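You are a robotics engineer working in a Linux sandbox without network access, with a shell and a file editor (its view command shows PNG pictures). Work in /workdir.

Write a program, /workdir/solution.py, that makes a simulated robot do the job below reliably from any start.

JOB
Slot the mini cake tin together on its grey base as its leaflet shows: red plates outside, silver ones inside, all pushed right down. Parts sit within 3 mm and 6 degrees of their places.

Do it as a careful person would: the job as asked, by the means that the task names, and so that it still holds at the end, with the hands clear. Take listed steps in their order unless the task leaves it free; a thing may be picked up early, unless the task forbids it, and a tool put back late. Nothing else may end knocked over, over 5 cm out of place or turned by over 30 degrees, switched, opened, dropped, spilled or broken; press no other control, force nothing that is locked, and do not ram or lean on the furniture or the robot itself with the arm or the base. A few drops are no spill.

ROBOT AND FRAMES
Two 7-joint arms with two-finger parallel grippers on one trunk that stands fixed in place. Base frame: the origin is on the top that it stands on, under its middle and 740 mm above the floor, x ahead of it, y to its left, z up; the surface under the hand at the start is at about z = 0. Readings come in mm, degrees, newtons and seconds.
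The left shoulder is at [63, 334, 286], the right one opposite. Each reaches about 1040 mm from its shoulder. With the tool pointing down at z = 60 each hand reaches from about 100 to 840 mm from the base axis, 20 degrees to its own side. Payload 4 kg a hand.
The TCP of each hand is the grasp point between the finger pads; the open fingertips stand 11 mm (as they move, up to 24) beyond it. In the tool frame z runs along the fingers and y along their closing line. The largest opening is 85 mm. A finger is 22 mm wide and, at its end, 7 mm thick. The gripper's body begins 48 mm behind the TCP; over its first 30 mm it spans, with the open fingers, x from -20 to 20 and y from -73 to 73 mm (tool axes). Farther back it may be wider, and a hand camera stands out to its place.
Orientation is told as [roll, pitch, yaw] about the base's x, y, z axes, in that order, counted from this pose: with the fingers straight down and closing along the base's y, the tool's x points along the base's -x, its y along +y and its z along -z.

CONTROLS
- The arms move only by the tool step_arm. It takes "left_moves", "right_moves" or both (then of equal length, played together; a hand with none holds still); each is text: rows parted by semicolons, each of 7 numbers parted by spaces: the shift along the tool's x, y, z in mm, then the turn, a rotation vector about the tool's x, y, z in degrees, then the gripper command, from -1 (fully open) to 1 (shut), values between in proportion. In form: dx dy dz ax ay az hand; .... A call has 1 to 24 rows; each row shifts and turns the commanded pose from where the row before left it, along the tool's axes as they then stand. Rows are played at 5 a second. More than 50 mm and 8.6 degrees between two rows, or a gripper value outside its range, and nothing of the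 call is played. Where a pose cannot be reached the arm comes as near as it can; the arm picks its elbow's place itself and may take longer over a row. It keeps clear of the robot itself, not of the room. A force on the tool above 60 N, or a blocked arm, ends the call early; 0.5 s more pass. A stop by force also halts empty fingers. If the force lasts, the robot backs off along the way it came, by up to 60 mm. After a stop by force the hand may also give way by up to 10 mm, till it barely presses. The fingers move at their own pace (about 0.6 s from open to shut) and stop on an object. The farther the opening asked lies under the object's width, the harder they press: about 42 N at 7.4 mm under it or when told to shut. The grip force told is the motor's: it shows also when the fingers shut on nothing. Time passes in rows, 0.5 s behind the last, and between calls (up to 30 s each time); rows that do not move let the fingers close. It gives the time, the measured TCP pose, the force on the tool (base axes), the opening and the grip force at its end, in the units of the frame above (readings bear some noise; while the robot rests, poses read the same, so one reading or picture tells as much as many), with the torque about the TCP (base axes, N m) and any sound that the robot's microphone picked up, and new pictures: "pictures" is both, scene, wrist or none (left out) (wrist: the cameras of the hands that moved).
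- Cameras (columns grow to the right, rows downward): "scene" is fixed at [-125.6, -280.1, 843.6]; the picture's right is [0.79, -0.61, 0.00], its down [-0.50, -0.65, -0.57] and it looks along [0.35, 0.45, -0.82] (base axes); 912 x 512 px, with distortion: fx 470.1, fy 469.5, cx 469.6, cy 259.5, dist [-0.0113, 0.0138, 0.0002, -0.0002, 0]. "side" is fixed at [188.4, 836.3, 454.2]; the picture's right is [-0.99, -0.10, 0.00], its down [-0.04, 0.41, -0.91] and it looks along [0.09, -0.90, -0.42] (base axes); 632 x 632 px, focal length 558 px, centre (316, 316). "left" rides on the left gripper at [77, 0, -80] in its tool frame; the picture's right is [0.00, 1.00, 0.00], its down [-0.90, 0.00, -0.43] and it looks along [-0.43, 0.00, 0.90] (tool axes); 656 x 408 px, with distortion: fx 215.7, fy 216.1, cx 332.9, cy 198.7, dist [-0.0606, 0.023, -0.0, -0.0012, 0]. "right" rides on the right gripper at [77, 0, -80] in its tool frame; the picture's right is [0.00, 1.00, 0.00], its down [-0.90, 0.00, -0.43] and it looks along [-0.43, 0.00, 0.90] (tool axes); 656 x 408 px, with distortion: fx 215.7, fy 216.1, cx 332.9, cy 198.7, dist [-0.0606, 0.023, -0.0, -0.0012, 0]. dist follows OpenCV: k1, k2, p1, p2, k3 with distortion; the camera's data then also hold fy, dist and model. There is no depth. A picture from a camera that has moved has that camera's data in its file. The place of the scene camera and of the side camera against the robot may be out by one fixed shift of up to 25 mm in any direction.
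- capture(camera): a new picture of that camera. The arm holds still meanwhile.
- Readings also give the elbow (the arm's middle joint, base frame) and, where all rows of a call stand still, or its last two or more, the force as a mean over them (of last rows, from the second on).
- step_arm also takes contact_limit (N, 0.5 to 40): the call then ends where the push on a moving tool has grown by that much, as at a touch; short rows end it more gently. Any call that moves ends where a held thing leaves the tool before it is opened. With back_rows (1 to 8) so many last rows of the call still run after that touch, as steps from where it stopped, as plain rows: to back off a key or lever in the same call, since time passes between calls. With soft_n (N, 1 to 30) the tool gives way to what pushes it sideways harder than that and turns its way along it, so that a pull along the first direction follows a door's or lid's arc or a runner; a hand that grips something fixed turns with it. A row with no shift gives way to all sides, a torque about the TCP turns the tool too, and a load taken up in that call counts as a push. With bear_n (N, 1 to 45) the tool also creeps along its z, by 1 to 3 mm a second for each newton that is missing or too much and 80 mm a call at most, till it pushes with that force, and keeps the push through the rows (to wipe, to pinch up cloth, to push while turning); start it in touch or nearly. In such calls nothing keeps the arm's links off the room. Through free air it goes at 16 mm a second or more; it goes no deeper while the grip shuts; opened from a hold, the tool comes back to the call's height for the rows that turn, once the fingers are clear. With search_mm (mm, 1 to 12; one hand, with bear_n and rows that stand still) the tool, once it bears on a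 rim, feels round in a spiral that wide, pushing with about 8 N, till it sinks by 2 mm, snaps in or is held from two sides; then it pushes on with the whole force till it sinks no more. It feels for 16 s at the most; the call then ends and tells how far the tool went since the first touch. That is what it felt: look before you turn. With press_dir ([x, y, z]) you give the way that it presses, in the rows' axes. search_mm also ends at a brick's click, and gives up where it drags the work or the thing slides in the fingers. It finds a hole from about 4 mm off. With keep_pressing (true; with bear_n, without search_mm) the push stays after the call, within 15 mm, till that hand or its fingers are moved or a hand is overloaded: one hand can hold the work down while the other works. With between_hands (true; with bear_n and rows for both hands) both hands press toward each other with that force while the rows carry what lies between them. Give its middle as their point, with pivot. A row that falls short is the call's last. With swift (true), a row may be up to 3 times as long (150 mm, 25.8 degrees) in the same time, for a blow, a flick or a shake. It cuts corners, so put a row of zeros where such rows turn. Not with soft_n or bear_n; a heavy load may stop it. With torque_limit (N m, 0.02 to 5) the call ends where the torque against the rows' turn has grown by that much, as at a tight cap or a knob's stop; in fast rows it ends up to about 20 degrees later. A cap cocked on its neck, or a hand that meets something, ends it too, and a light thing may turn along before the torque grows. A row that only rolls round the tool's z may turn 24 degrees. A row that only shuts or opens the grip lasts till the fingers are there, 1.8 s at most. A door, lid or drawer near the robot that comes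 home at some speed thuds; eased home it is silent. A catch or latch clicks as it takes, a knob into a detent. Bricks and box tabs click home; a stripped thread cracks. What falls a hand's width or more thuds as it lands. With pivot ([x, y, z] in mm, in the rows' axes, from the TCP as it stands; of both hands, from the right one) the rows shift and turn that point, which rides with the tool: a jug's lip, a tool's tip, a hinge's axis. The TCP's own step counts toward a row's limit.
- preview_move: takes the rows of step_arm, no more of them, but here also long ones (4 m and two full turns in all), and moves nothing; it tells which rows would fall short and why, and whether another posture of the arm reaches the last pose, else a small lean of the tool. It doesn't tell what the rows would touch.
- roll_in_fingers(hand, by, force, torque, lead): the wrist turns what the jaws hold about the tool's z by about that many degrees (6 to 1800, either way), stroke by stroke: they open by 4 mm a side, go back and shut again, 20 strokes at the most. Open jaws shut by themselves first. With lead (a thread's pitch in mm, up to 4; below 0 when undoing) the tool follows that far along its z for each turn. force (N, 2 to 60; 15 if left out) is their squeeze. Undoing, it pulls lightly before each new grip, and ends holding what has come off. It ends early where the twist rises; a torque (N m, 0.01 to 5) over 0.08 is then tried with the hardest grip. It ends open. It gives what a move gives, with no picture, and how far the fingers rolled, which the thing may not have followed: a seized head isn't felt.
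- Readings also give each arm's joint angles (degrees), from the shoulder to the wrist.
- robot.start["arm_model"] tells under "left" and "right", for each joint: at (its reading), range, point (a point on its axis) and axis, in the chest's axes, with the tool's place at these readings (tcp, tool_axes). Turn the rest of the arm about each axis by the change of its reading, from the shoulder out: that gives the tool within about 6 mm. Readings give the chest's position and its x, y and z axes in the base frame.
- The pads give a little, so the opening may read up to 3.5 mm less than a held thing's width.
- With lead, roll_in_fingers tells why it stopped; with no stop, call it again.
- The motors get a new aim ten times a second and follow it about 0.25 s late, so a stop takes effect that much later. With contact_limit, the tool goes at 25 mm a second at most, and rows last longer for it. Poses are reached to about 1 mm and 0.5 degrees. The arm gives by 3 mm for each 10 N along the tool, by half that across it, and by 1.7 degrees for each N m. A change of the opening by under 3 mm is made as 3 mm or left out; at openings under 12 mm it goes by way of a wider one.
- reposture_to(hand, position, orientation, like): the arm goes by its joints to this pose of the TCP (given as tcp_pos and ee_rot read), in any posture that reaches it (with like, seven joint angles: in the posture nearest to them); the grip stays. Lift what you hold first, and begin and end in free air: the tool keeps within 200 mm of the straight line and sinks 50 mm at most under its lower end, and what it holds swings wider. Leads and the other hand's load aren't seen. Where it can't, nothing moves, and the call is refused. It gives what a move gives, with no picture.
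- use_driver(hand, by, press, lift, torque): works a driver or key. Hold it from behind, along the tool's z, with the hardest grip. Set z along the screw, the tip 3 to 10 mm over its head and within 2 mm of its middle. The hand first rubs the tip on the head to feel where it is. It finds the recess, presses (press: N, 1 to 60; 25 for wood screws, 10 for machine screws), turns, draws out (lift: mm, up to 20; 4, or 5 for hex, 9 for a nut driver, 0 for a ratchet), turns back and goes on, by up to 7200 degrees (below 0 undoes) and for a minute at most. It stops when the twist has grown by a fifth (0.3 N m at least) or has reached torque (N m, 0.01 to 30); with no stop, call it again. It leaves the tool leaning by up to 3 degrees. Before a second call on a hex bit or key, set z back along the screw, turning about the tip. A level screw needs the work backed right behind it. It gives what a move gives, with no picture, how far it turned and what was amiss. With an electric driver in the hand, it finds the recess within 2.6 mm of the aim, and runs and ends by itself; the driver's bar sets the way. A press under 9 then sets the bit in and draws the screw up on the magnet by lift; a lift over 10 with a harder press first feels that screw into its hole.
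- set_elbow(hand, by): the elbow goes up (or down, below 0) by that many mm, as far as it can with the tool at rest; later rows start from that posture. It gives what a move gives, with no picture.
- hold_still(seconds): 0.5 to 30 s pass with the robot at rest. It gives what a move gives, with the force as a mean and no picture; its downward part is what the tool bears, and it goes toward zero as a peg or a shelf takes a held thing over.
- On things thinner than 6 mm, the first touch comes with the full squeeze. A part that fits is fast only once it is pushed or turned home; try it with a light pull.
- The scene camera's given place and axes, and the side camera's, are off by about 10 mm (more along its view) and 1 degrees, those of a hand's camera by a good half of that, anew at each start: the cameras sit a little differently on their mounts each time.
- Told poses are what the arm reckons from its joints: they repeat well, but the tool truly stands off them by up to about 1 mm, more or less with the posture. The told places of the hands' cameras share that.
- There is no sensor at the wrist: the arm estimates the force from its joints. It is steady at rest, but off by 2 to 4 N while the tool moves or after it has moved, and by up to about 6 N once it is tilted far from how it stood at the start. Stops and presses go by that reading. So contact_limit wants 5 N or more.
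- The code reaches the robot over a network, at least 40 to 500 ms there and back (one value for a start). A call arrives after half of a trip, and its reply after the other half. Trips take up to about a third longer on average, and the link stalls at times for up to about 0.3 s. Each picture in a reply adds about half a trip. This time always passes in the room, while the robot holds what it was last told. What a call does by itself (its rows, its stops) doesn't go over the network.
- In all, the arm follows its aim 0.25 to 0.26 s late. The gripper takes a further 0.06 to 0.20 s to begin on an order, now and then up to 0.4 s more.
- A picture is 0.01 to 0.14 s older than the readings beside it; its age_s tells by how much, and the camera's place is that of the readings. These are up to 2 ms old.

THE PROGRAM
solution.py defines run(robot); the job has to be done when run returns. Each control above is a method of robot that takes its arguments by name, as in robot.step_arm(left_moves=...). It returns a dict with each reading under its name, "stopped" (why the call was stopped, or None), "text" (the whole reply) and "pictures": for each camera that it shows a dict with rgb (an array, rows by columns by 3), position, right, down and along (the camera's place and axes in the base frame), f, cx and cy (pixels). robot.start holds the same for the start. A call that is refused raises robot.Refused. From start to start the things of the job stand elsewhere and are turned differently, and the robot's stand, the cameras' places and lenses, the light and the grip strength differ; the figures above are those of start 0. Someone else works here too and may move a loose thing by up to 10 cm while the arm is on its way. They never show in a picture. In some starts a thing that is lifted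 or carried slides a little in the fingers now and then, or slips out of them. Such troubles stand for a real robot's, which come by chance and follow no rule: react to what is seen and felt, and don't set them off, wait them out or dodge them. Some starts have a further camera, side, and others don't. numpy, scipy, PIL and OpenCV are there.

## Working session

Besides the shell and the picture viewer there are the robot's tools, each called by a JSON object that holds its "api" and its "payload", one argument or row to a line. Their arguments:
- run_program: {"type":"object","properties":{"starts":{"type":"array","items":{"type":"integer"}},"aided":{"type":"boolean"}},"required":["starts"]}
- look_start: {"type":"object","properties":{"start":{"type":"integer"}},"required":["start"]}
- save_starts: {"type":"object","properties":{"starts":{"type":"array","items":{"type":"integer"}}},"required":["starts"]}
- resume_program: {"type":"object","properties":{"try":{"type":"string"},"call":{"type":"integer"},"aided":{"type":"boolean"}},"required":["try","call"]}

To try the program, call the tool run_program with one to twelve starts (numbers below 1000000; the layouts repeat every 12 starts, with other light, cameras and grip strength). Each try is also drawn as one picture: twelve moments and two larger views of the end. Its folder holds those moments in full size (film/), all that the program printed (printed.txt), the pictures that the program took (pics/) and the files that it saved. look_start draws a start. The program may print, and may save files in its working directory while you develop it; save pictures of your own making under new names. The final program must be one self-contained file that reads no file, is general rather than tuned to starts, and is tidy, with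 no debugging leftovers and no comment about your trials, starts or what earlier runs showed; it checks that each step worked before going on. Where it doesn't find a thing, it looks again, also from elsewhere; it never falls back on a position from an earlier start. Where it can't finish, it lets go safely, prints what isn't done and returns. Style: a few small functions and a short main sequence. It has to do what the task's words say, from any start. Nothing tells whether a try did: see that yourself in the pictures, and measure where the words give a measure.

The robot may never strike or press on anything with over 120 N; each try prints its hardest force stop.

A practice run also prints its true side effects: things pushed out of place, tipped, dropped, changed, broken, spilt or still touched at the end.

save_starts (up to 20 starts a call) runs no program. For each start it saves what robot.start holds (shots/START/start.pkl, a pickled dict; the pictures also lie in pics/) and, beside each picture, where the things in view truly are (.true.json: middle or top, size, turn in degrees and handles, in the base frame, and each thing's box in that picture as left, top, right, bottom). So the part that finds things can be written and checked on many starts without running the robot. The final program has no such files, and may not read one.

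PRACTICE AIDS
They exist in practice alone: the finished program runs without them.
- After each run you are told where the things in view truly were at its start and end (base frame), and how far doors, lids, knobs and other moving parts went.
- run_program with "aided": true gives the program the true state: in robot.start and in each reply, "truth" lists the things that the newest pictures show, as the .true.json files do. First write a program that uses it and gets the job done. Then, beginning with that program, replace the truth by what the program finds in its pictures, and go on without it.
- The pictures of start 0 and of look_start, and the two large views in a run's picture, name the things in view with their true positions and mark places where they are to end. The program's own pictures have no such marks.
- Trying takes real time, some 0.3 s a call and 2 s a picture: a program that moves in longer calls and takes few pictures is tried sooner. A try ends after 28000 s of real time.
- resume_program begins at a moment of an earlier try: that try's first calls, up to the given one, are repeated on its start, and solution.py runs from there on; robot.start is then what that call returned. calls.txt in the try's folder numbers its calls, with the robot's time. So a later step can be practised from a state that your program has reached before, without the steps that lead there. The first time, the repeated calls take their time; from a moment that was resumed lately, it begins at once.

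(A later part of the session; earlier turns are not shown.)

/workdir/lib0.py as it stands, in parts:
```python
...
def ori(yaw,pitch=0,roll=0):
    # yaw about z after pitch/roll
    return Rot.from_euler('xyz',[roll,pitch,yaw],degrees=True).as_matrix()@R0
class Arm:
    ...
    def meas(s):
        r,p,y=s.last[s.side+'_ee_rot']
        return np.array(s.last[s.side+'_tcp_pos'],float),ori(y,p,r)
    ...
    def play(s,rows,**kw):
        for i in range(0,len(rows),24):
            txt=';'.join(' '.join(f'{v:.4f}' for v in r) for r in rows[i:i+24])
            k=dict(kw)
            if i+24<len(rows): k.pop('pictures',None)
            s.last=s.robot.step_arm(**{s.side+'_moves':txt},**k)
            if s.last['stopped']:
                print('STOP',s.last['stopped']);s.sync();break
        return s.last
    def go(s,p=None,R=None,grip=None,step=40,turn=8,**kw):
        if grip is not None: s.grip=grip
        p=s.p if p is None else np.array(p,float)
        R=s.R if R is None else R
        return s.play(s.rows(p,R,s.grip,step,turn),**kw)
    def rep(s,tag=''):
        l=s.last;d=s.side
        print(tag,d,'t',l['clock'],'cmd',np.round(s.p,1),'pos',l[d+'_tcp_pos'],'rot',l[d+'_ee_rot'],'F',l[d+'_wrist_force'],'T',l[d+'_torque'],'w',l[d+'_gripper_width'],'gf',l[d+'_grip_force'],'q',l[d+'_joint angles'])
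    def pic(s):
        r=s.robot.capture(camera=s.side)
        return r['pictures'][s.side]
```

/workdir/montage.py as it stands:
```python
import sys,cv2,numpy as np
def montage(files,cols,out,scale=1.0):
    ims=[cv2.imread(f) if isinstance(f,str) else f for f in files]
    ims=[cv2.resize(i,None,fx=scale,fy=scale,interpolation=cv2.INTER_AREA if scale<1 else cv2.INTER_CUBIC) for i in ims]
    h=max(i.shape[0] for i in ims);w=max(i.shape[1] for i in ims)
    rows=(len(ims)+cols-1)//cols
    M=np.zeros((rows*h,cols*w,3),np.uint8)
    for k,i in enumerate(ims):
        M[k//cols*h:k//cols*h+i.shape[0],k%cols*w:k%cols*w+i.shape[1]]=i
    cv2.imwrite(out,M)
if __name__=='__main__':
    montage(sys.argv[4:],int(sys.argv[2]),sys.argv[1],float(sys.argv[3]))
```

View /workdir/v/a.png

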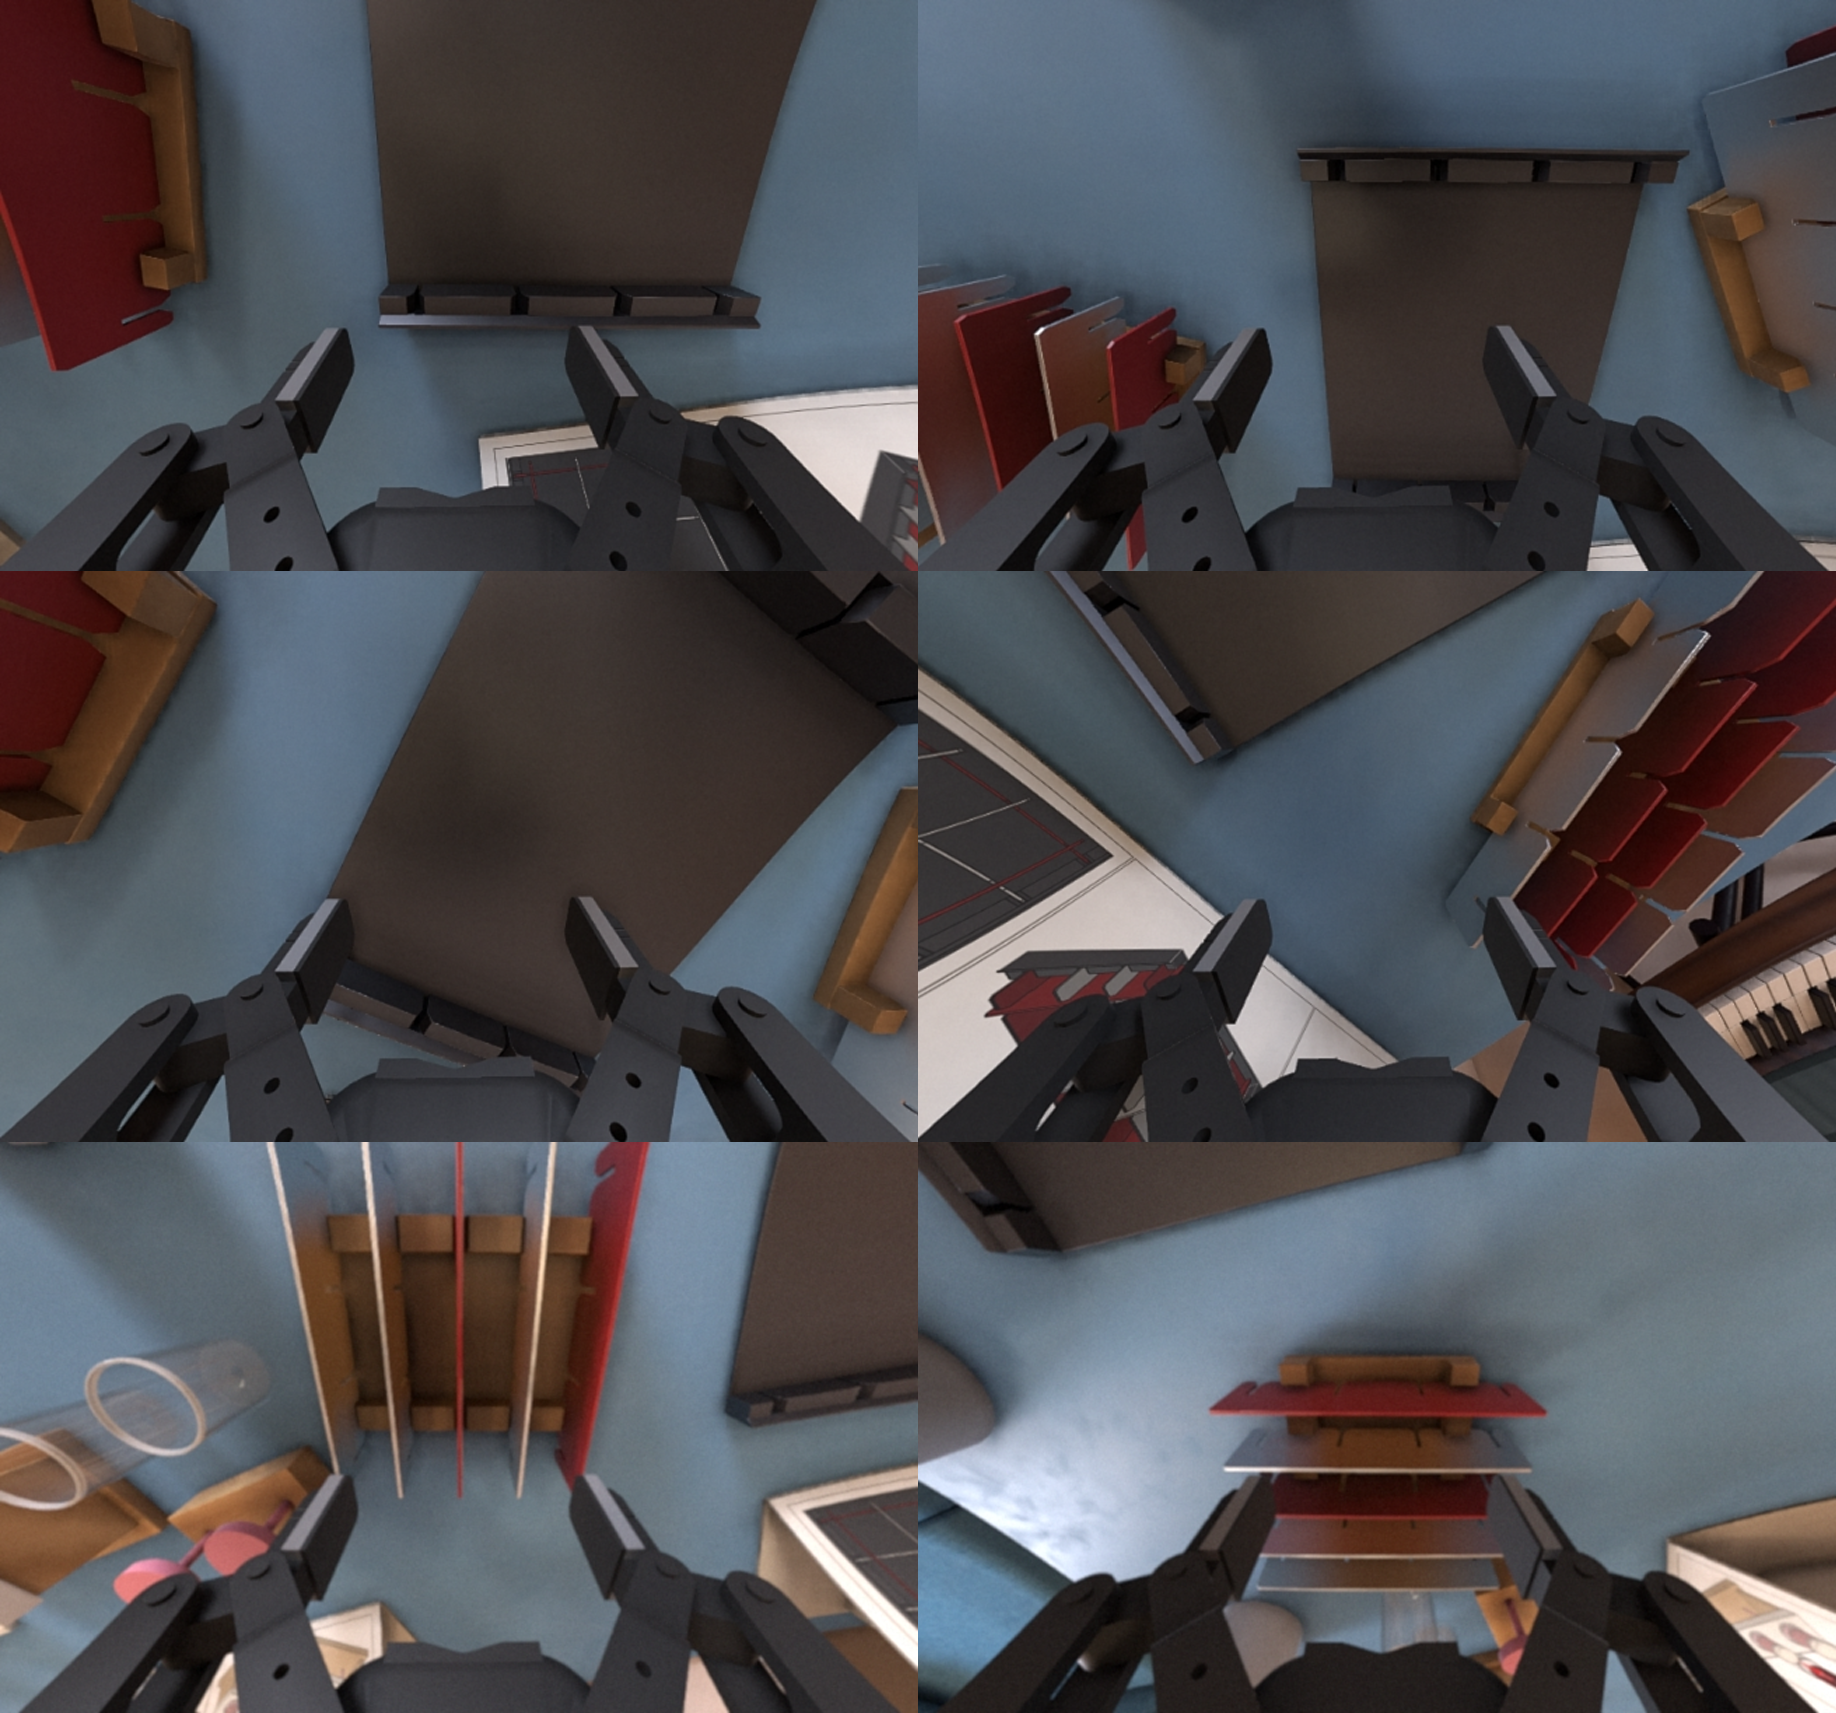

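```bash
cd /workdir; cat > solution.py <<'E'
import sys; sys.path.insert(0,'/workdir')
from lib0 import *
def run(robot):
    L=Arm(robot,'left');A=Arm(robot,'right')
    pics=[]
    def shot(a,tag):
        a.rep(tag);p=a.pic();p['tag']=tag;p['tcp']=a.meas();p['side']=a.side;p['w']=a.last[a.side+'_gripper_width'];pics.append(p)
    r=robot.preview_move(left_moves='200 0 250 0 0 0 -1; 0 0 0 0 0 -90 -1');print(r)
    r=robot.preview_move(left_moves='100 0 50 0 0 0 -1');print(r)
    c=np.array([293,81,0.]);y0=-13
    u=np.array([np.cos(np.radians(y0)),np.sin(np.radians(y0)),0]);v=np.array([-u[1],u[0],0]);Z=np.array([0,0,1.])
    A.go(c+u*77+Z*150,ori(y0));shot(A,'base')
    print({k:v for k,v in A.last.items() if k not in('truth','pictures')})
    A.go(c+u*130+Z*60,ori(y0));shot(A,'far rail')
    A.go(c+u*160+v*25+Z*45,ori(y0));shot(A,'far rail')
    A.go(c+u*90+v*25+Z*35,ori(y0));shot(A,'far rail')
    A.go(c+u*90+v*25+Z*70,ori(y0));
    A.go(c-u*40+Z*60,ori(y0));shot(A,'near rail')
    A.go(c+Z*150,ori(y0-45));shot(A,'base45')
    A.go(c-v*70+Z*150,ori(y0-90));shot(A,'base90')
    A.go(c+u*110+v*20+Z*50,ori(y0-90));shot(A,'rail90')
    A.go(c+u*115+v*70+Z*50,ori(y0-90,-25));shot(A,'rail90 low')
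    A.go(c+Z*150,ori(y0-135));shot(A,'base135')
    A.go(c-u*70+Z*150,ori(y0-180));shot(A,'base180')
    A.go(c-u*90+v*25+Z*40,ori(y0-180));shot(A,'near rail180')
    A.go(c-u*90+v*25+Z*150,ori(y0-180))
    A.go([300,-50,150],ori(-114))
    cs=np.array([295,-126,0.]);n=np.array([np.cos(np.radians(-114)),np.sin(np.radians(-114)),0])
    A.go(cs-n*35+Z*50,ori(-114,-20));shot(A,'short side')
    A.go(cs-n*45+Z*30,ori(-114,-30));shot(A,'short side')
    A.go(cs-n*35+Z*150,ori(-114,0));shot(A,'short side')
    A.go(c+Z*150,ori(-200));A.go(c+Z*150,ori(-250))
    cs=np.array([281,260,0.]);n=np.array([np.cos(np.radians(110)),np.sin(np.radians(110)),0])
    A.go(cs-n*45+Z*60,ori(-250,-20));shot(A,'long side')
    A.go(cs-n*45+Z*35,ori(-250,-30));shot(A,'long side')
    A.go(cs-n*0+Z*120,ori(-250,0));shot(A,'long side')
    A.go(c+Z*150,ori(-200));
    for g in (-0.5,0,0.4,0.7,1):
        A.go(grip=g);A.go();shot(A,f'grip{g}')
    pickle.dump(pics,open('ex.pkl','wb'))
E
```

```text
(no output)
```

{"api": "run_program", "payload": {
  "starts": [0]
}}

```text
start 0: the program ran to its end; ended at 52 s after 59 calls; force stops 0; side effects: none; picture: runs/003_start0/film.png
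truly, at the start (base frame, mm): cake tin base middle [293.0, 81.0, 13.0], turned -13.0 degrees; long tin side middle [258.0, 324.0, 32.0], turned 20.0 degrees; long tin divider middle [246.0, 356.0, 32.0], turned 20.0 degrees; long tin divider middle [281.0, 260.0, 32.0], turned 20.0 degrees; long tin side middle [269.0, 292.0, 32.0], turned 20.0 degrees; short tin side middle [267.0, -188.0, 32.0], turned -24.0 degrees; short tin divider middle [239.0, -250.0, 32.0], turned -24.0 degrees; short tin divider middle [281.0, -157.0, 32.0], turned -24.0 degrees; short tin divider middle [253.0, -219.0, 32.0], turned -24.0 degrees; short tin side middle [295.0, -126.0, 32.0], turned -24.0 degrees; mini cake tin leaflet middle [602.0, 195.0, 133.0], turned -94.0 degrees; short plate rack middle [267.0, -188.0, 12.0], turned -24.0 degrees; long plate rack middle [263.0, 308.0, 12.0], turned 20.0 degrees; pusher middle [320.0, -345.0, 42.0], turned -90.0 degrees; push pop tube middle [230.0, -335.0, 33.0], turned -90.0 degrees; pusher middle [321.0, -416.0, 42.0], turned -90.0 degrees
truly, at the end (base frame, mm): cake tin base middle [293.0, 81.0, 13.0], turned -13.0 degrees; long tin side middle [258.0, 324.0, 32.0], turned 20.0 degrees; long tin divider middle [246.0, 356.0, 32.0], turned 20.0 degrees; long tin divider middle [281.0, 260.0, 32.0], turned 20.0 degrees; long tin side middle [269.0, 292.0, 32.0], turned 20.0 degrees; short tin side middle [267.0, -188.0, 32.0], turned -24.0 degrees; short tin divider middle [239.0, -250.0, 32.0], turned -24.0 degrees; short tin divider middle [281.0, -157.0, 32.0], turned -24.0 degrees; short tin divider middle [253.0, -219.0, 32.0], turned -24.0 degrees; short tin side middle [295.0, -126.0, 32.0], turned -24.0 degrees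; long plate rack middle [263.0, 308.0, 12.0], turned 20.0 degrees; mini cake tin leaflet middle [602.0, 195.0, 133.0], turned -94.0 degrees; short plate rack middle [267.0, -188.0, 12.0], turned -24.0 degrees; pusher middle [320.0, -345.0, 42.0], turned -90.0 degrees; push pop tube middle [230.0, -335.0, 33.0], turned -90.0 degrees
7 150. ] pos [224.9, 97.1, 150.2] rot [0.3, 0.0, 166.7] F [1.1, 1.2, 0.2] T [-0.2, 0.44, -0.19] w 85.2 gf 0.1 q [93.2, 33.1, 37.1, 98.5, -23.1, 56.5, -60.8]
near rail180 right t 21.5 cmd [210.9 125.6  40. ] pos [211.0, 124.9, 39.4] rot [0.4, 0.0, 166.9] F [1.3, 0.8, 1.2] T [-0.17, 0.3, -0.08] w 85.2 gf 0.0 q [91.1, 45.6, 31.0, 99.6, -31.8, 44.2, -57.3]
short side right t 26.8 cmd [309.2 -94.   50. ] pos [309.2, -95.0, 49.7] rot [-0.1, -20.2, -113.9] F [0.2, 0.4, 1.6] T [-0.06, 0.25, -0.16] w 85.2 gf 0.0 q [62.1, 41.6, 20.3, 107.4, -7.7, 52.2, 27.4]
short side right t 28.0 cmd [313.3 -84.9  30. ] pos [313.4, -85.1, 30.5] rot [0.2, -29.9, -114.0] F [-0.6, 1.8, -0.2] T [-0.17, -0.18, 0.15] w 85.2 gf 0.0 q [63.4, 50.8, 20.4, 96.5, -6.4, 63.5, 24.2]
short side right t 29.5 cmd [309.2 -94.  150. ] pos [308.3, -95.1, 150.1] rot [0.0, 0.0, -114.0] F [-0.8, 3.4, 1.3] T [-0.43, 0.04, -0.28] w 85.2 gf 0.0 q [58.5, 17.6, 19.2, 119.7, -8.3, 44.0, 31.9]
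long side right t 36.2 cmd [296.4 217.7  60. ] pos [296.9, 217.6, 59.9] rot [0.2, -20.1, 109.9] F [0.1, 0.7, 3.1] T [-0.08, 0.11, -0.16] w 85.2 gf 0.1 q [78.8, 50.3, 35.1, 90.2, -60.9, 50.1, -84.2]
long side right t 37.3 cmd [296.4 217.7  35. ] pos [296.6, 217.2, 34.8] rot [-0.1, -29.6, 110.1] F [0.0, 2.0, 2.8] T [-0.32, 0.06, 0.04] w 85.2 gf 0.1 q [69.9, 50.9, 25.2, 97.1, -76.1, 44.2, -63.9]
long side right t 39.3 cmd [281. 260. 120.] pos [280.6, 259.5, 120.6] rot [0.1, 0.2, 109.8] F [0.5, 1.8, 0.1] T [-0.33, 0.27, 0.06] w 85.2 gf 0.1 q [90.1, 60.1, 53.9, 58.9, -45.3, 79.7, -115.6]
grip-0.5 right t 43.4 cmd [293.  81. 150.] pos [292.7, 81.1, 150.0] rot [0.0, -0.1, 160.0] F [-0.9, 1.4, 0.9] T [-0.38, 0.06, 0.05] w 64.0 gf 0.2 q [89.8, 37.3, 47.1, 96.1, -30.8, 60.4, -52.9]
grip0 right t 45.6 cmd [293.  81. 150.] pos [292.7, 81.1, 149.9] rot [0.0, -0.1, 159.9] F [-0.9, 1.4, 0.8] T [-0.4, 0.05, 0.05] w 42.0 gf 0.0 q [89.8, 37.3, 47.1, 96.1, -30.8, 60.4, -52.9]
grip0.4 right t 47.7 cmd [293.  81. 150.] pos [292.7, 81.1, 149.9] rot [0.0, -0.1, 159.9] F [-0.9, 1.4, 0.8] T [-0.39, 0.06, 0.06] w 25.2 gf 0.1 q [89.8, 37.3, 47.1, 96.1, -30.8, 60.4, -52.9]
grip0.7 right t 49.6 cmd [293.  81. 150.] pos [292.5, 81.1, 149.8] rot [0.0, -0.1, 159.9] F [-0.8, 1.4, 0.9] T [-0.39, 0.07, 0.06] w 13.2 gf 0.1 q [89.8, 37.3, 47.1, 96.1, -30.8, 60.4, -52.9]
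grip1 right t 51.7 cmd [293.  81. 150.] pos [292.5, 81.0, 149.7] rot [0.0, -0.1, 159.9] F [-0.9, 1.4, 0.9] T [-0.39, 0.06, 0.06] w 0.0 gf 31.9 q [89.8, 37.3, 47.1, 96.1, -30.8, 60.4, -52.9]
```

```bash
cd /workdir; head -4 runs/003_start0/printed.txt | cut -c1-1500; python3 - <<'E'
import cv2,pickle
from montage import montage
P=pickle.load(open('runs/003_start0/ex.pkl','rb'))
for i,p in enumerate(P): print(i,p['tag'],end='; ')
import numpy as np
g=lambda i:(255*(P[i]['rgb'][...,::-1]/255.)**0.6).astype(np.uint8)
montage([g(i) for i in (0,2,3,7,8,11)],2,'v/a.png',1.4)
montage([g(i) for i in (12,13,15,16,20,22)],2,'v/b.png',1.4)
E
```

```text
{'stopped': None, 'text': 'left hand would fall short: row 2 (row 2: joint 4, 7 at its end (1 is at the shoulder); short by 2.0 mm and 42.0 degrees; another posture of the arm reaches the last pose)', 'left hand would fall short': 'row 2 (row 2: joint 4, 7 at its end (1 is at the shoulder); short by 2.0 mm and 42.0 degrees; another posture of the arm reaches the last pose)', 'pictures': {}}
{'stopped': None, 'text': 'every row is in reach', 'every row is in reach': '', 'pictures': {}}
base right t 2.0 cmd [368.   63.7 150. ] pos [368.1, 63.4, 149.5] rot [0.0, 0.1, -13.1] F [2.2, 0.7, 1.2] T [-0.17, 0.39, 0.07] w 85.2 gf 0.1 q [48.2, 34.7, -5.7, 88.9, 3.8, 56.6, 112.0]
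{'stopped': None, 'text': "clock: 2.0\nleft_tcp_pos: [490.8, 362.9, 306.6]\nleft_ee_rot: [0.2, -0.2, -0.1]\nleft_wrist_force: [0.1, -0.2, -0.2]\nleft_torque: [0.04, -0.02, 0.05]\nleft_gripper_width: 85.2\nleft_grip_force: 0.0\nleft_joint angles: [35.5, 23.7, 59.5, 87.3, -20.4, 80.5, -154.8]\nleft_elbow: [207.0, 236.1, 668.7]\nright_tcp_pos: [368.1, 63.4, 149.5]\nright_ee_rot: [0.0, 0.1, -13.1]\nright_wrist_force: [2.2, 0.7, 1.2]\nright_torque: [-0.17, 0.39, 0.07]\nright_gripper_width: 85.2\nright_grip_force: 0.1\nright_joint angles: [48.2, 34.7, -5.7, 88.9, 3.8, 56.6, 112.0]\nright_elbow: [224.0, -155.0, 632.0]\nright joints allow a turn about the tool's z of: [340.0, -110.0]\nchest position: [-0.1, 0.0, 285.7]\nchest axes: [[1.0, 0.0, 0.0], [0.0, 1.0, 0.0], [0.0, 0.0, 1.0]]", 'clock': 2.0, 'left_tcp_pos': [490.8, 362.9, 306.6], 'left_ee_rot': [0.2, -0.2, -0.1], 'left_wrist_force': [0.1, -0.2, -0.2], 'left_torque': [0.04, -0.02, 0.05], 'left_gripper_width': 85.2, 'left_grip_force': 0.0, 'left_joint angles': [35.5, 23.7, 59.5, 87.3, -20.4, 80.5, -154.8], 'left_elbow': [207.0, 236.1, 668.7], 'right_tcp_pos': [368.1, 63.4, 149.5], 'right_ee_rot': [0.0, 0.1, -13.1], 'right_wrist_force': [2.2, 0.7, 1.2], 'right_torque': [-0.17, 0.39, 0.07], 'right_gripper_width': 85.2, 'right_grip_force': 0.1, 'right_joint angles': [48.2, 34.7, -5.7, 88.9, 3.8, 56.6, 112.0], 'right_elbow': [224.0, -155.0, 632.0], "right joints allow a turn about the tool's z of": [340.0, -110.0], 'chest position':
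0 base; 1 far rail; 2 far rail; 3 far rail; 4 near rail; 5 base45; 6 base90; 7 rail90; 8 rail90 low; 9 base135; 10 base180; 11 near rail180; 12 short side; 13 short side; 14 short side; 15 long side; 16 long side; 17 long side; 18 grip-0.5; 19 grip0; 20 grip0.4; 21 grip0.7; 22 grip1; 
```

View /workdir/v/a.png

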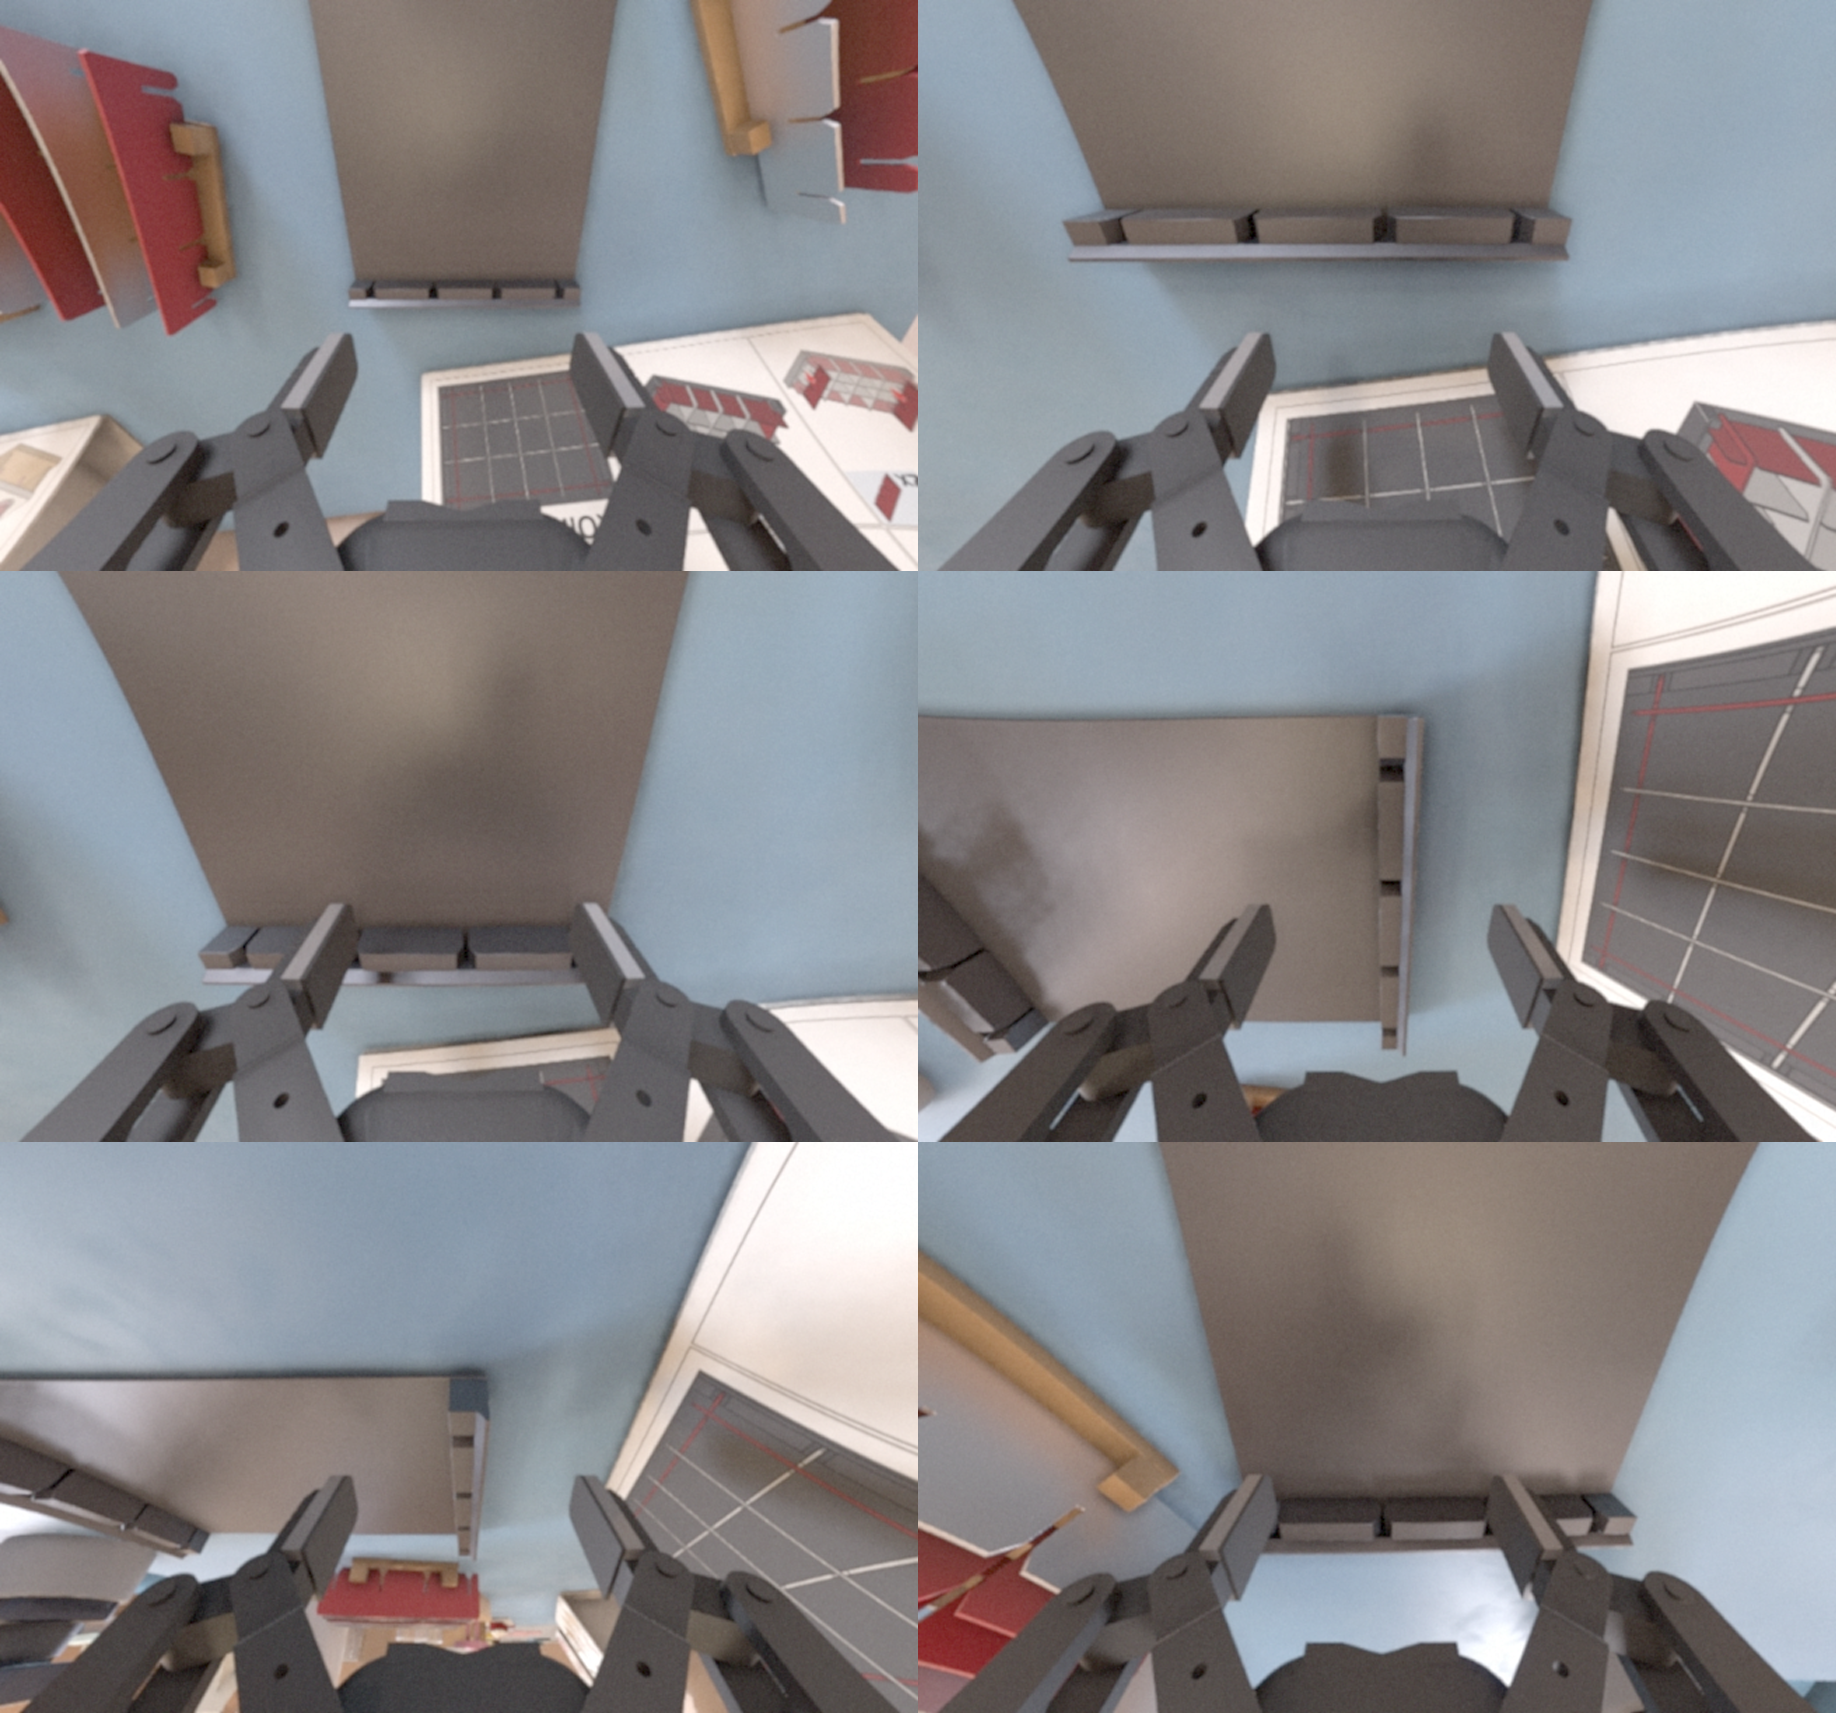

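View /workdir/v/b.png

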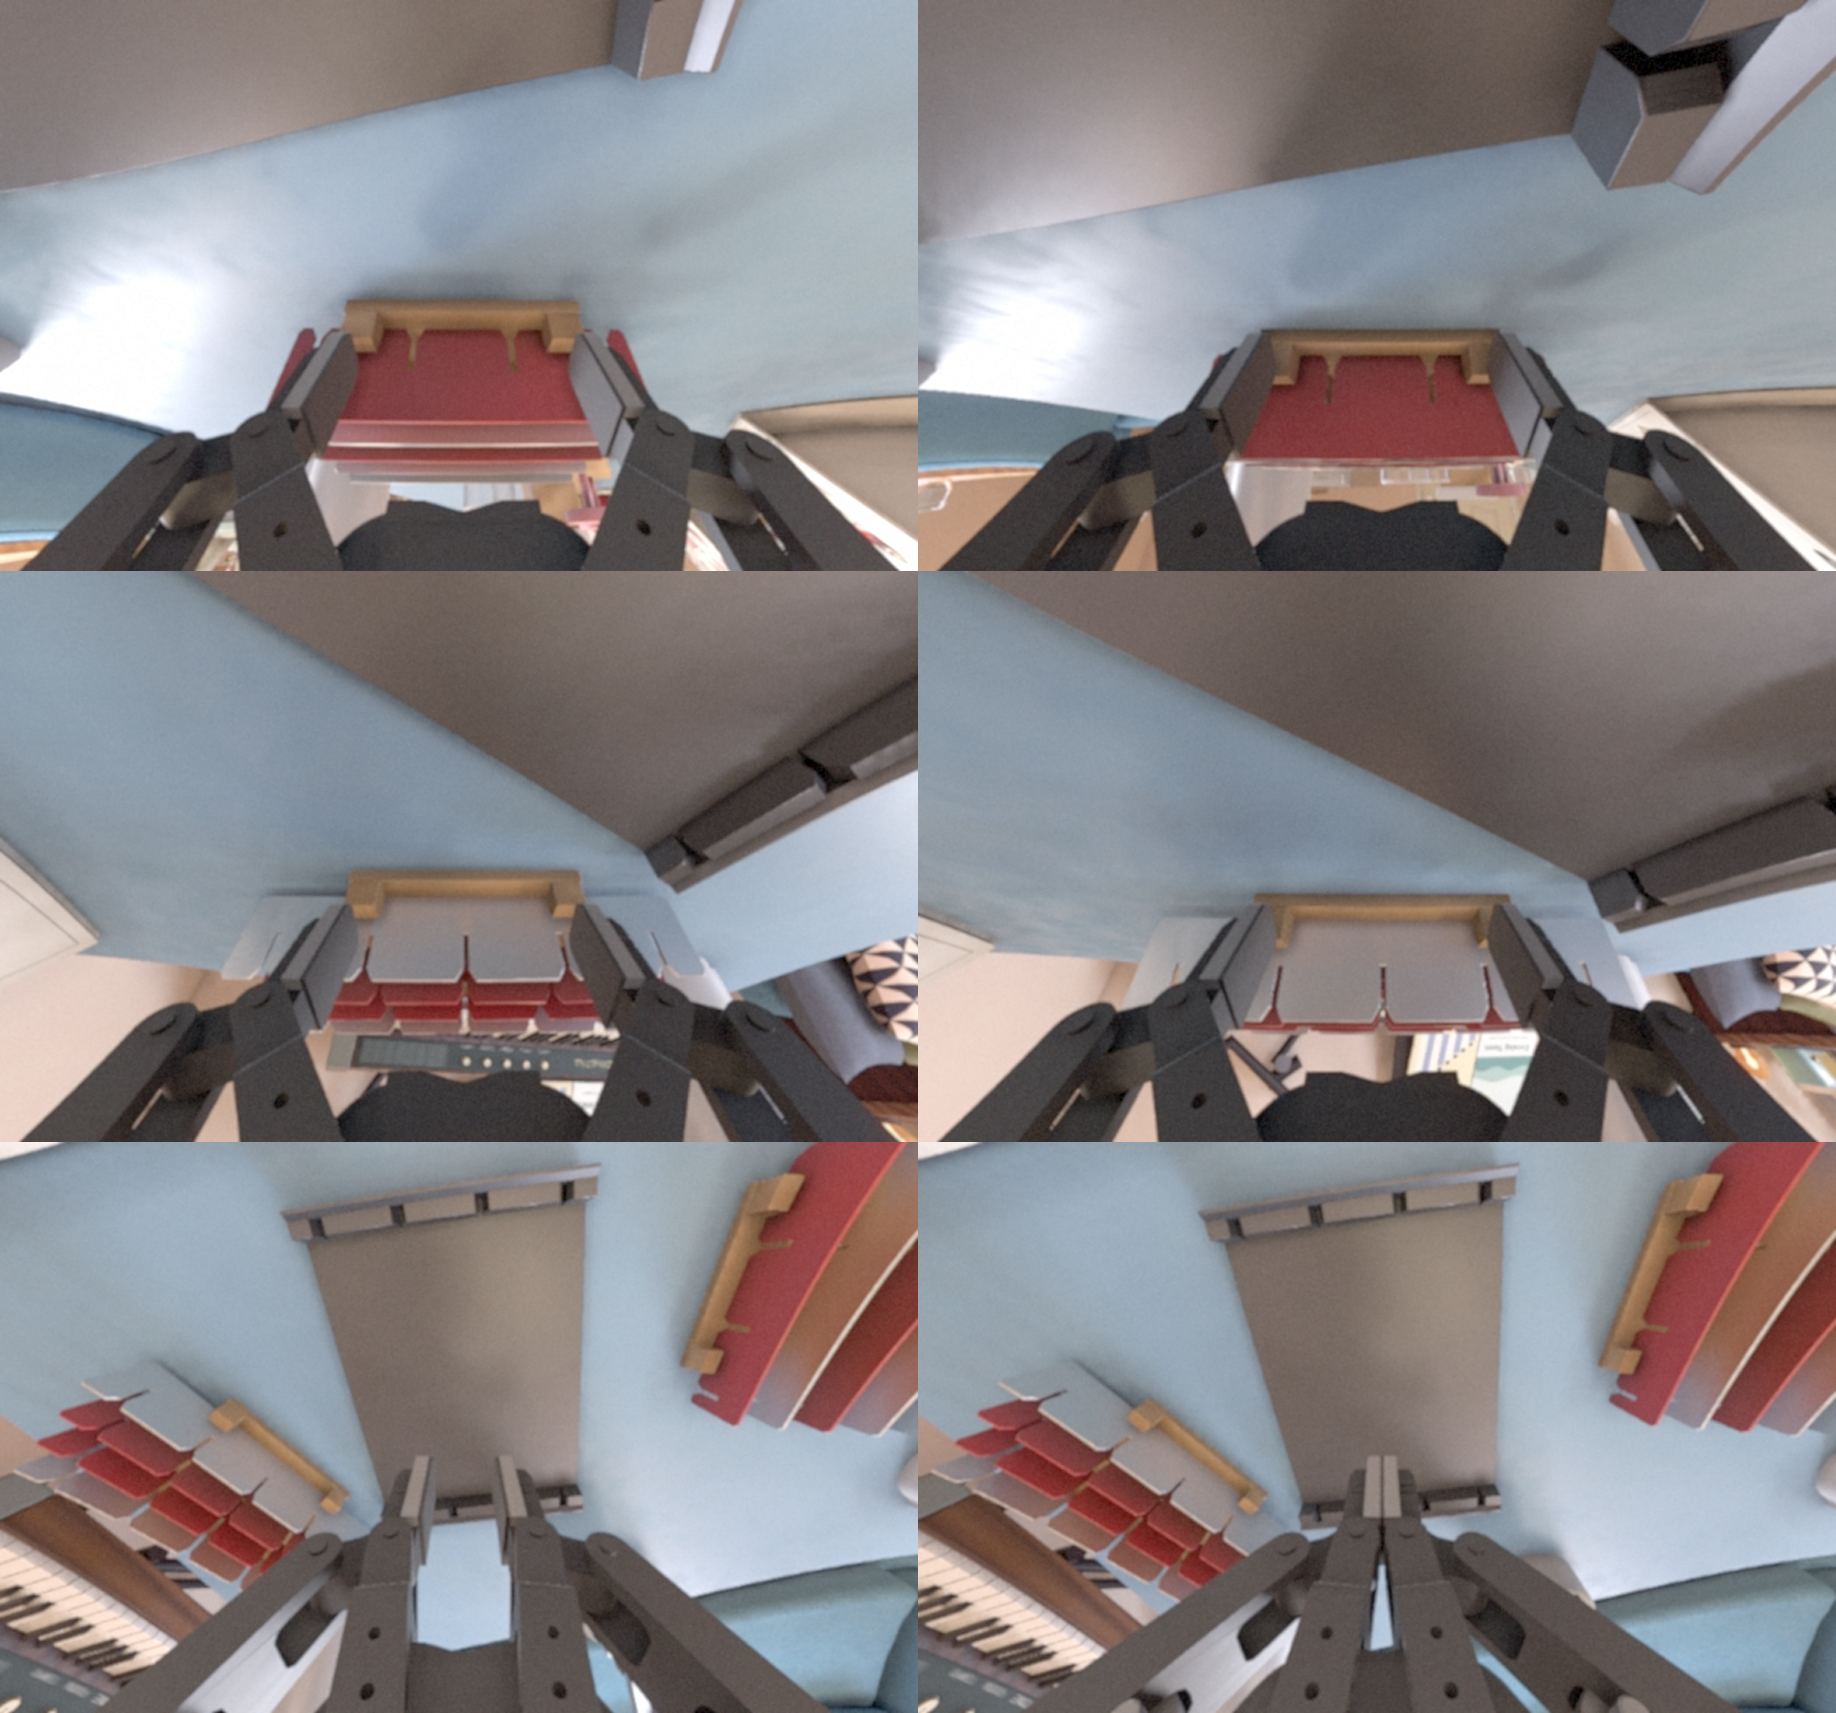

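```bash
cd /workdir; python3 - <<'E'
import pickle
for s in range(12):
    d=pickle.load(open(f'shots/{s}/start.pkl','rb'))
    for c in ('left','right'):
        p=d['pictures'][c]; print(s,c,p['f'],p['fy'],p['cx'],p['cy'],p['dist'],p['rgb'].shape,end=' | ')
    print(d['left_joint angles'],d['right_joint angles'])
E
cat > geo.py <<'E'
import numpy as np, cv2, pickle
from scipy.spatial.transform import Rotation as Rot
from scipy.optimize import least_squares
from scipy.ndimage import map_coordinates
def project(pic,P,he=np.zeros(6),intr=(0,0,0,0)):
    A=np.array([pic['right'],pic['down'],pic['along']]).T
    c=pic['position']+A@he[:3]; A=A@Rot.from_rotvec(np.radians(he[3:])).as_matrix()
    q=(P-c)@A; z=np.maximum(q[...,2],1e-3); x=q[...,0]/z;y=q[...,1]/z
    k1,k2,p1,p2,k3=pic['dist'];k1=k1+intr[3];r=x*x+y*y;g=1+r*(k1+r*(k2+r*k3))
    return np.stack([(pic['f']+intr[0])*(x*g+2*p1*x*y+p2*(r+2*x*x))+pic['cx']+intr[1],(pic['fy']+intr[0])*(y*g+p1*(r+2*y*y)+2*p2*x*y)+pic['cy']+intr[2]],-1),c,q[...,2]
def place(P,pose):
    return P@Rot.from_euler('z',pose[2],degrees=True).as_matrix().T+[pose[0],pose[1],0]
def base_edges(g):
    HX,HY,zf,xi,zr,xo,zw,xw,gw,gm,zm,pitch=g
    E=[]
    for sy in(-1,1):
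        E.append(([-xi,sy*HY,zf],[xi,sy*HY,zf],30))
    for sx in(-1,1):
        E+=[([sx*HX,-HY,zw],[sx*HX,HY,zw],30),([sx*xw,-HY,zw],[sx*xw,HY,zw],30)]
        ys=[-HY]+[pitch*k+d for k in(-1.5,-.5,.5,1.5) for d in(-gm,gm)]+[HY]
        for a,b in zip(ys[::2],ys[1::2]):
            E+=[([sx*xi,a,zr],[sx*xi,b,zr],5),([sx*xi,a,zf],[sx*xi,b,zf],5),([sx*xo,a,zr],[sx*xo,b,zr],5)]
        for y in ys: E.append(([sx*xi,y,zr],[sx*xo,y,zr],3))
        for sy in(-1,1):
            E+=[([sx*xi,sy*HY,zf],[sx*xi,sy*HY,zr],4),([sx*HX,sy*HY,0],[sx*HX,sy*HY,zw],4)]
        for k in(-1.5,-.5,.5,1.5):
            for d in(-1,1):
                E+=[([sx*xi,pitch*k+d*gw,zf],[sx*xi,pitch*k+d*gw,zm],2),([sx*xi,pitch*k+d*gw,zm],[sx*xi,pitch*k+d*gm,zr],2)]
    return E
def draw(pic,E,pose,he,S=3,gam=.6):
    im=cv2.resize((255*(pic['rgb'][...,::-1]/255.)**gam).astype(np.uint8),None,fx=S,fy=S,interpolation=cv2.INTER_CUBIC)
    for a,b,n in E:
        P=place(np.linspace(a,b,max(2,n)),pose);uv,_,z=project(pic,P,he)
        if (z<20).any() or abs(uv).max()>3000: continue
        cv2.polylines(im,[np.round(((uv+.5)*S-.5)*8).astype(np.int32)],False,(0,255,0),1,cv2.LINE_AA,3)
    return im
E
python3 - <<'E'
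from geo import *
from montage import montage
P=pickle.load(open('runs/003_start0/ex.pkl','rb'))
g=[126,93,3,110,23,121,26,124.5,1.2,4.5,16,50]
montage([draw(P[i],base_edges(g),[293,81,-13],np.zeros(6),2)[:600] for i in (2,7,13,22)],2,'v/a.png',0.7)
E
```

```text
0 left 215.7 216.1 332.9 198.7 [-0.0606  0.023  -0.     -0.0012  0.    ] (408, 656, 3) | 0 right 215.7 216.1 332.9 198.7 [-0.0606  0.023  -0.     -0.0012  0.    ] (408, 656, 3) | [35.5, 23.7, 59.5, 87.3, -20.4, 80.5, -154.8] [36.0, 16.8, -8.6, 86.4, 2.5, 77.0, 135.3]
1 left 215.7 216.1 332.9 198.7 [-0.0606  0.023  -0.     -0.0012  0.    ] (408, 656, 3) | 1 right 215.7 216.1 332.9 198.7 [-0.0606  0.023  -0.     -0.0012  0.    ] (408, 656, 3) | [-4.9, 22.6, -44.5, 90.1, 16.3, 74.0, 138.0] [-30.2, 29.2, -67.5, 80.2, 26.9, 87.8, 144.6]
2 left 215.7 216.1 332.9 198.7 [-0.0606  0.023  -0.     -0.0012  0.    ] (408, 656, 3) | 2 right 215.7 216.1 332.9 198.7 [-0.0606  0.023  -0.     -0.0012  0.    ] (408, 656, 3) | [-53.8, 35.9, -86.8, 99.4, 36.3, 80.5, 140.9] [16.3, 25.5, -23.8, 85.3, 10.4, 71.7, 138.6]
3 left 215.7 216.1 332.9 198.7 [-0.0606  0.023  -0.     -0.0012  0.    ] (408, 656, 3) | 3 right 215.7 216.1 332.9 198.7 [-0.0606  0.023  -0.     -0.0012  0.    ] (408, 656, 3) | [-32.6, 26.8, -62.9, 86.9, 24.0, 81.0, 148.3] [0.5, 23.8, -37.6, 94.1, 15.5, 67.4, 138.3]
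4 left 215.7 216.1 332.9 198.7 [-0.0606  0.023  -0.     -0.0012  0.    ] (408, 656, 3) | 4 right 215.7 216.1 332.9 198.7 [-0.0606  0.023  -0.     -0.0012  0.    ] (408, 656, 3) | [37.2, 32.0, 70.7, 90.0, -30.6, 79.8, -143.7] [11.8, 25.0, -30.1, 83.4, 12.7, 75.0, 137.2]
5 left 215.7 216.1 332.9 198.7 [-0.0606  0.023  -0.     -0.0012  0.    ] (408, 656, 3) | 5 right 215.7 216.1 332.9 198.7 [-0.0606  0.023  -0.     -0.0012  0.    ] (408, 656, 3) | [-30.1, 21.7, -69.2, 93.5, 20.7, 79.1, 138.4] [-5.2, 19.0, -42.5, 84.9, 12.9, 81.1, 142.2]
6 left 215.7 216.1 332.9 198.7 [-0.0606  0.023  -0.     -0.0012  0.    ] (408, 656, 3) | 6 right 215.7 216.1 332.9 198.7 [-0.0606  0.023  -0.     -0.0012  0.    ] (408, 656, 3) | [35.7, 30.8, 65.1, 88.7, -28.2, 78.6, -148.1] [26.3, 12.0, -15.3, 87.6, 3.2, 80.8, 138.2]
7 left 215.7 216.1 332.9 198.7 [-0.0606  0.023  -0.     -0.0012  0.    ] (408, 656, 3) | 7 right 215.7 216.1 332.9 198.7 [-0.0606  0.023  -0.     -0.0012  0.    ] (408, 656, 3) | [18.8, 27.4, 58.0, 80.5, -23.1, 84.7, -141.6] [10.2, 21.5, -29.2, 79.4, 10.4, 81.7, 140.7]
8 left 215.7 216.1 332.9 198.7 [-0.0606  0.023  -0.     -0.0012  0.    ] (408, 656, 3) | 8 right 215.7 216.1 332.9 198.7 [-0.0606  0.023  -0.     -0.0012  0.    ] (408, 656, 3) | [-39.1, 26.4, -69.3, 86.3, 24.7, 84.2, 149.4] [3.2, 23.0, -36.6, 87.8, 14.0, 73.7, 138.6]
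9 left 215.7 216.1 332.9 198.7 [-0.0606  0.023  -0.     -0.0012  0.    ] (408, 656, 3) | 9 right 215.7 216.1 332.9 198.7 [-0.0606  0.023  -0.     -0.0012  0.    ] (408, 656, 3) | [-30.9, 30.0, -64.1, 89.0, 27.4, 78.2, 144.1] [27.0, 13.5, -16.2, 87.2, 3.8, 79.9, 136.6]
10 left 215.7 216.1 332.9 198.7 [-0.0606  0.023  -0.     -0.0012  0.    ] (408, 656, 3) | 10 right 215.7 216.1 332.9 198.7 [-0.0606  0.023  -0.     -0.0012  0.    ] (408, 656, 3) | [-5.9, 14.7, -37.1, 86.6, 8.9, 81.7, 148.4] [-40.2, 35.6, -65.3, 91.0, 33.1, 75.0, 150.2]
11 left 215.7 216.1 332.9 198.7 [-0.0606  0.023  -0.     -0.0012  0.    ] (408, 656, 3) | 11 right 215.7 216.1 332.9 198.7 [-0.0606  0.023  -0.     -0.0012  0.    ] (408, 656, 3) | [-12.6, 34.9, -46.7, 79.8, 25.4, 76.0, 145.0] [5.3, 23.6, -33.1, 91.4, 13.5, 69.0, 139.0]
```

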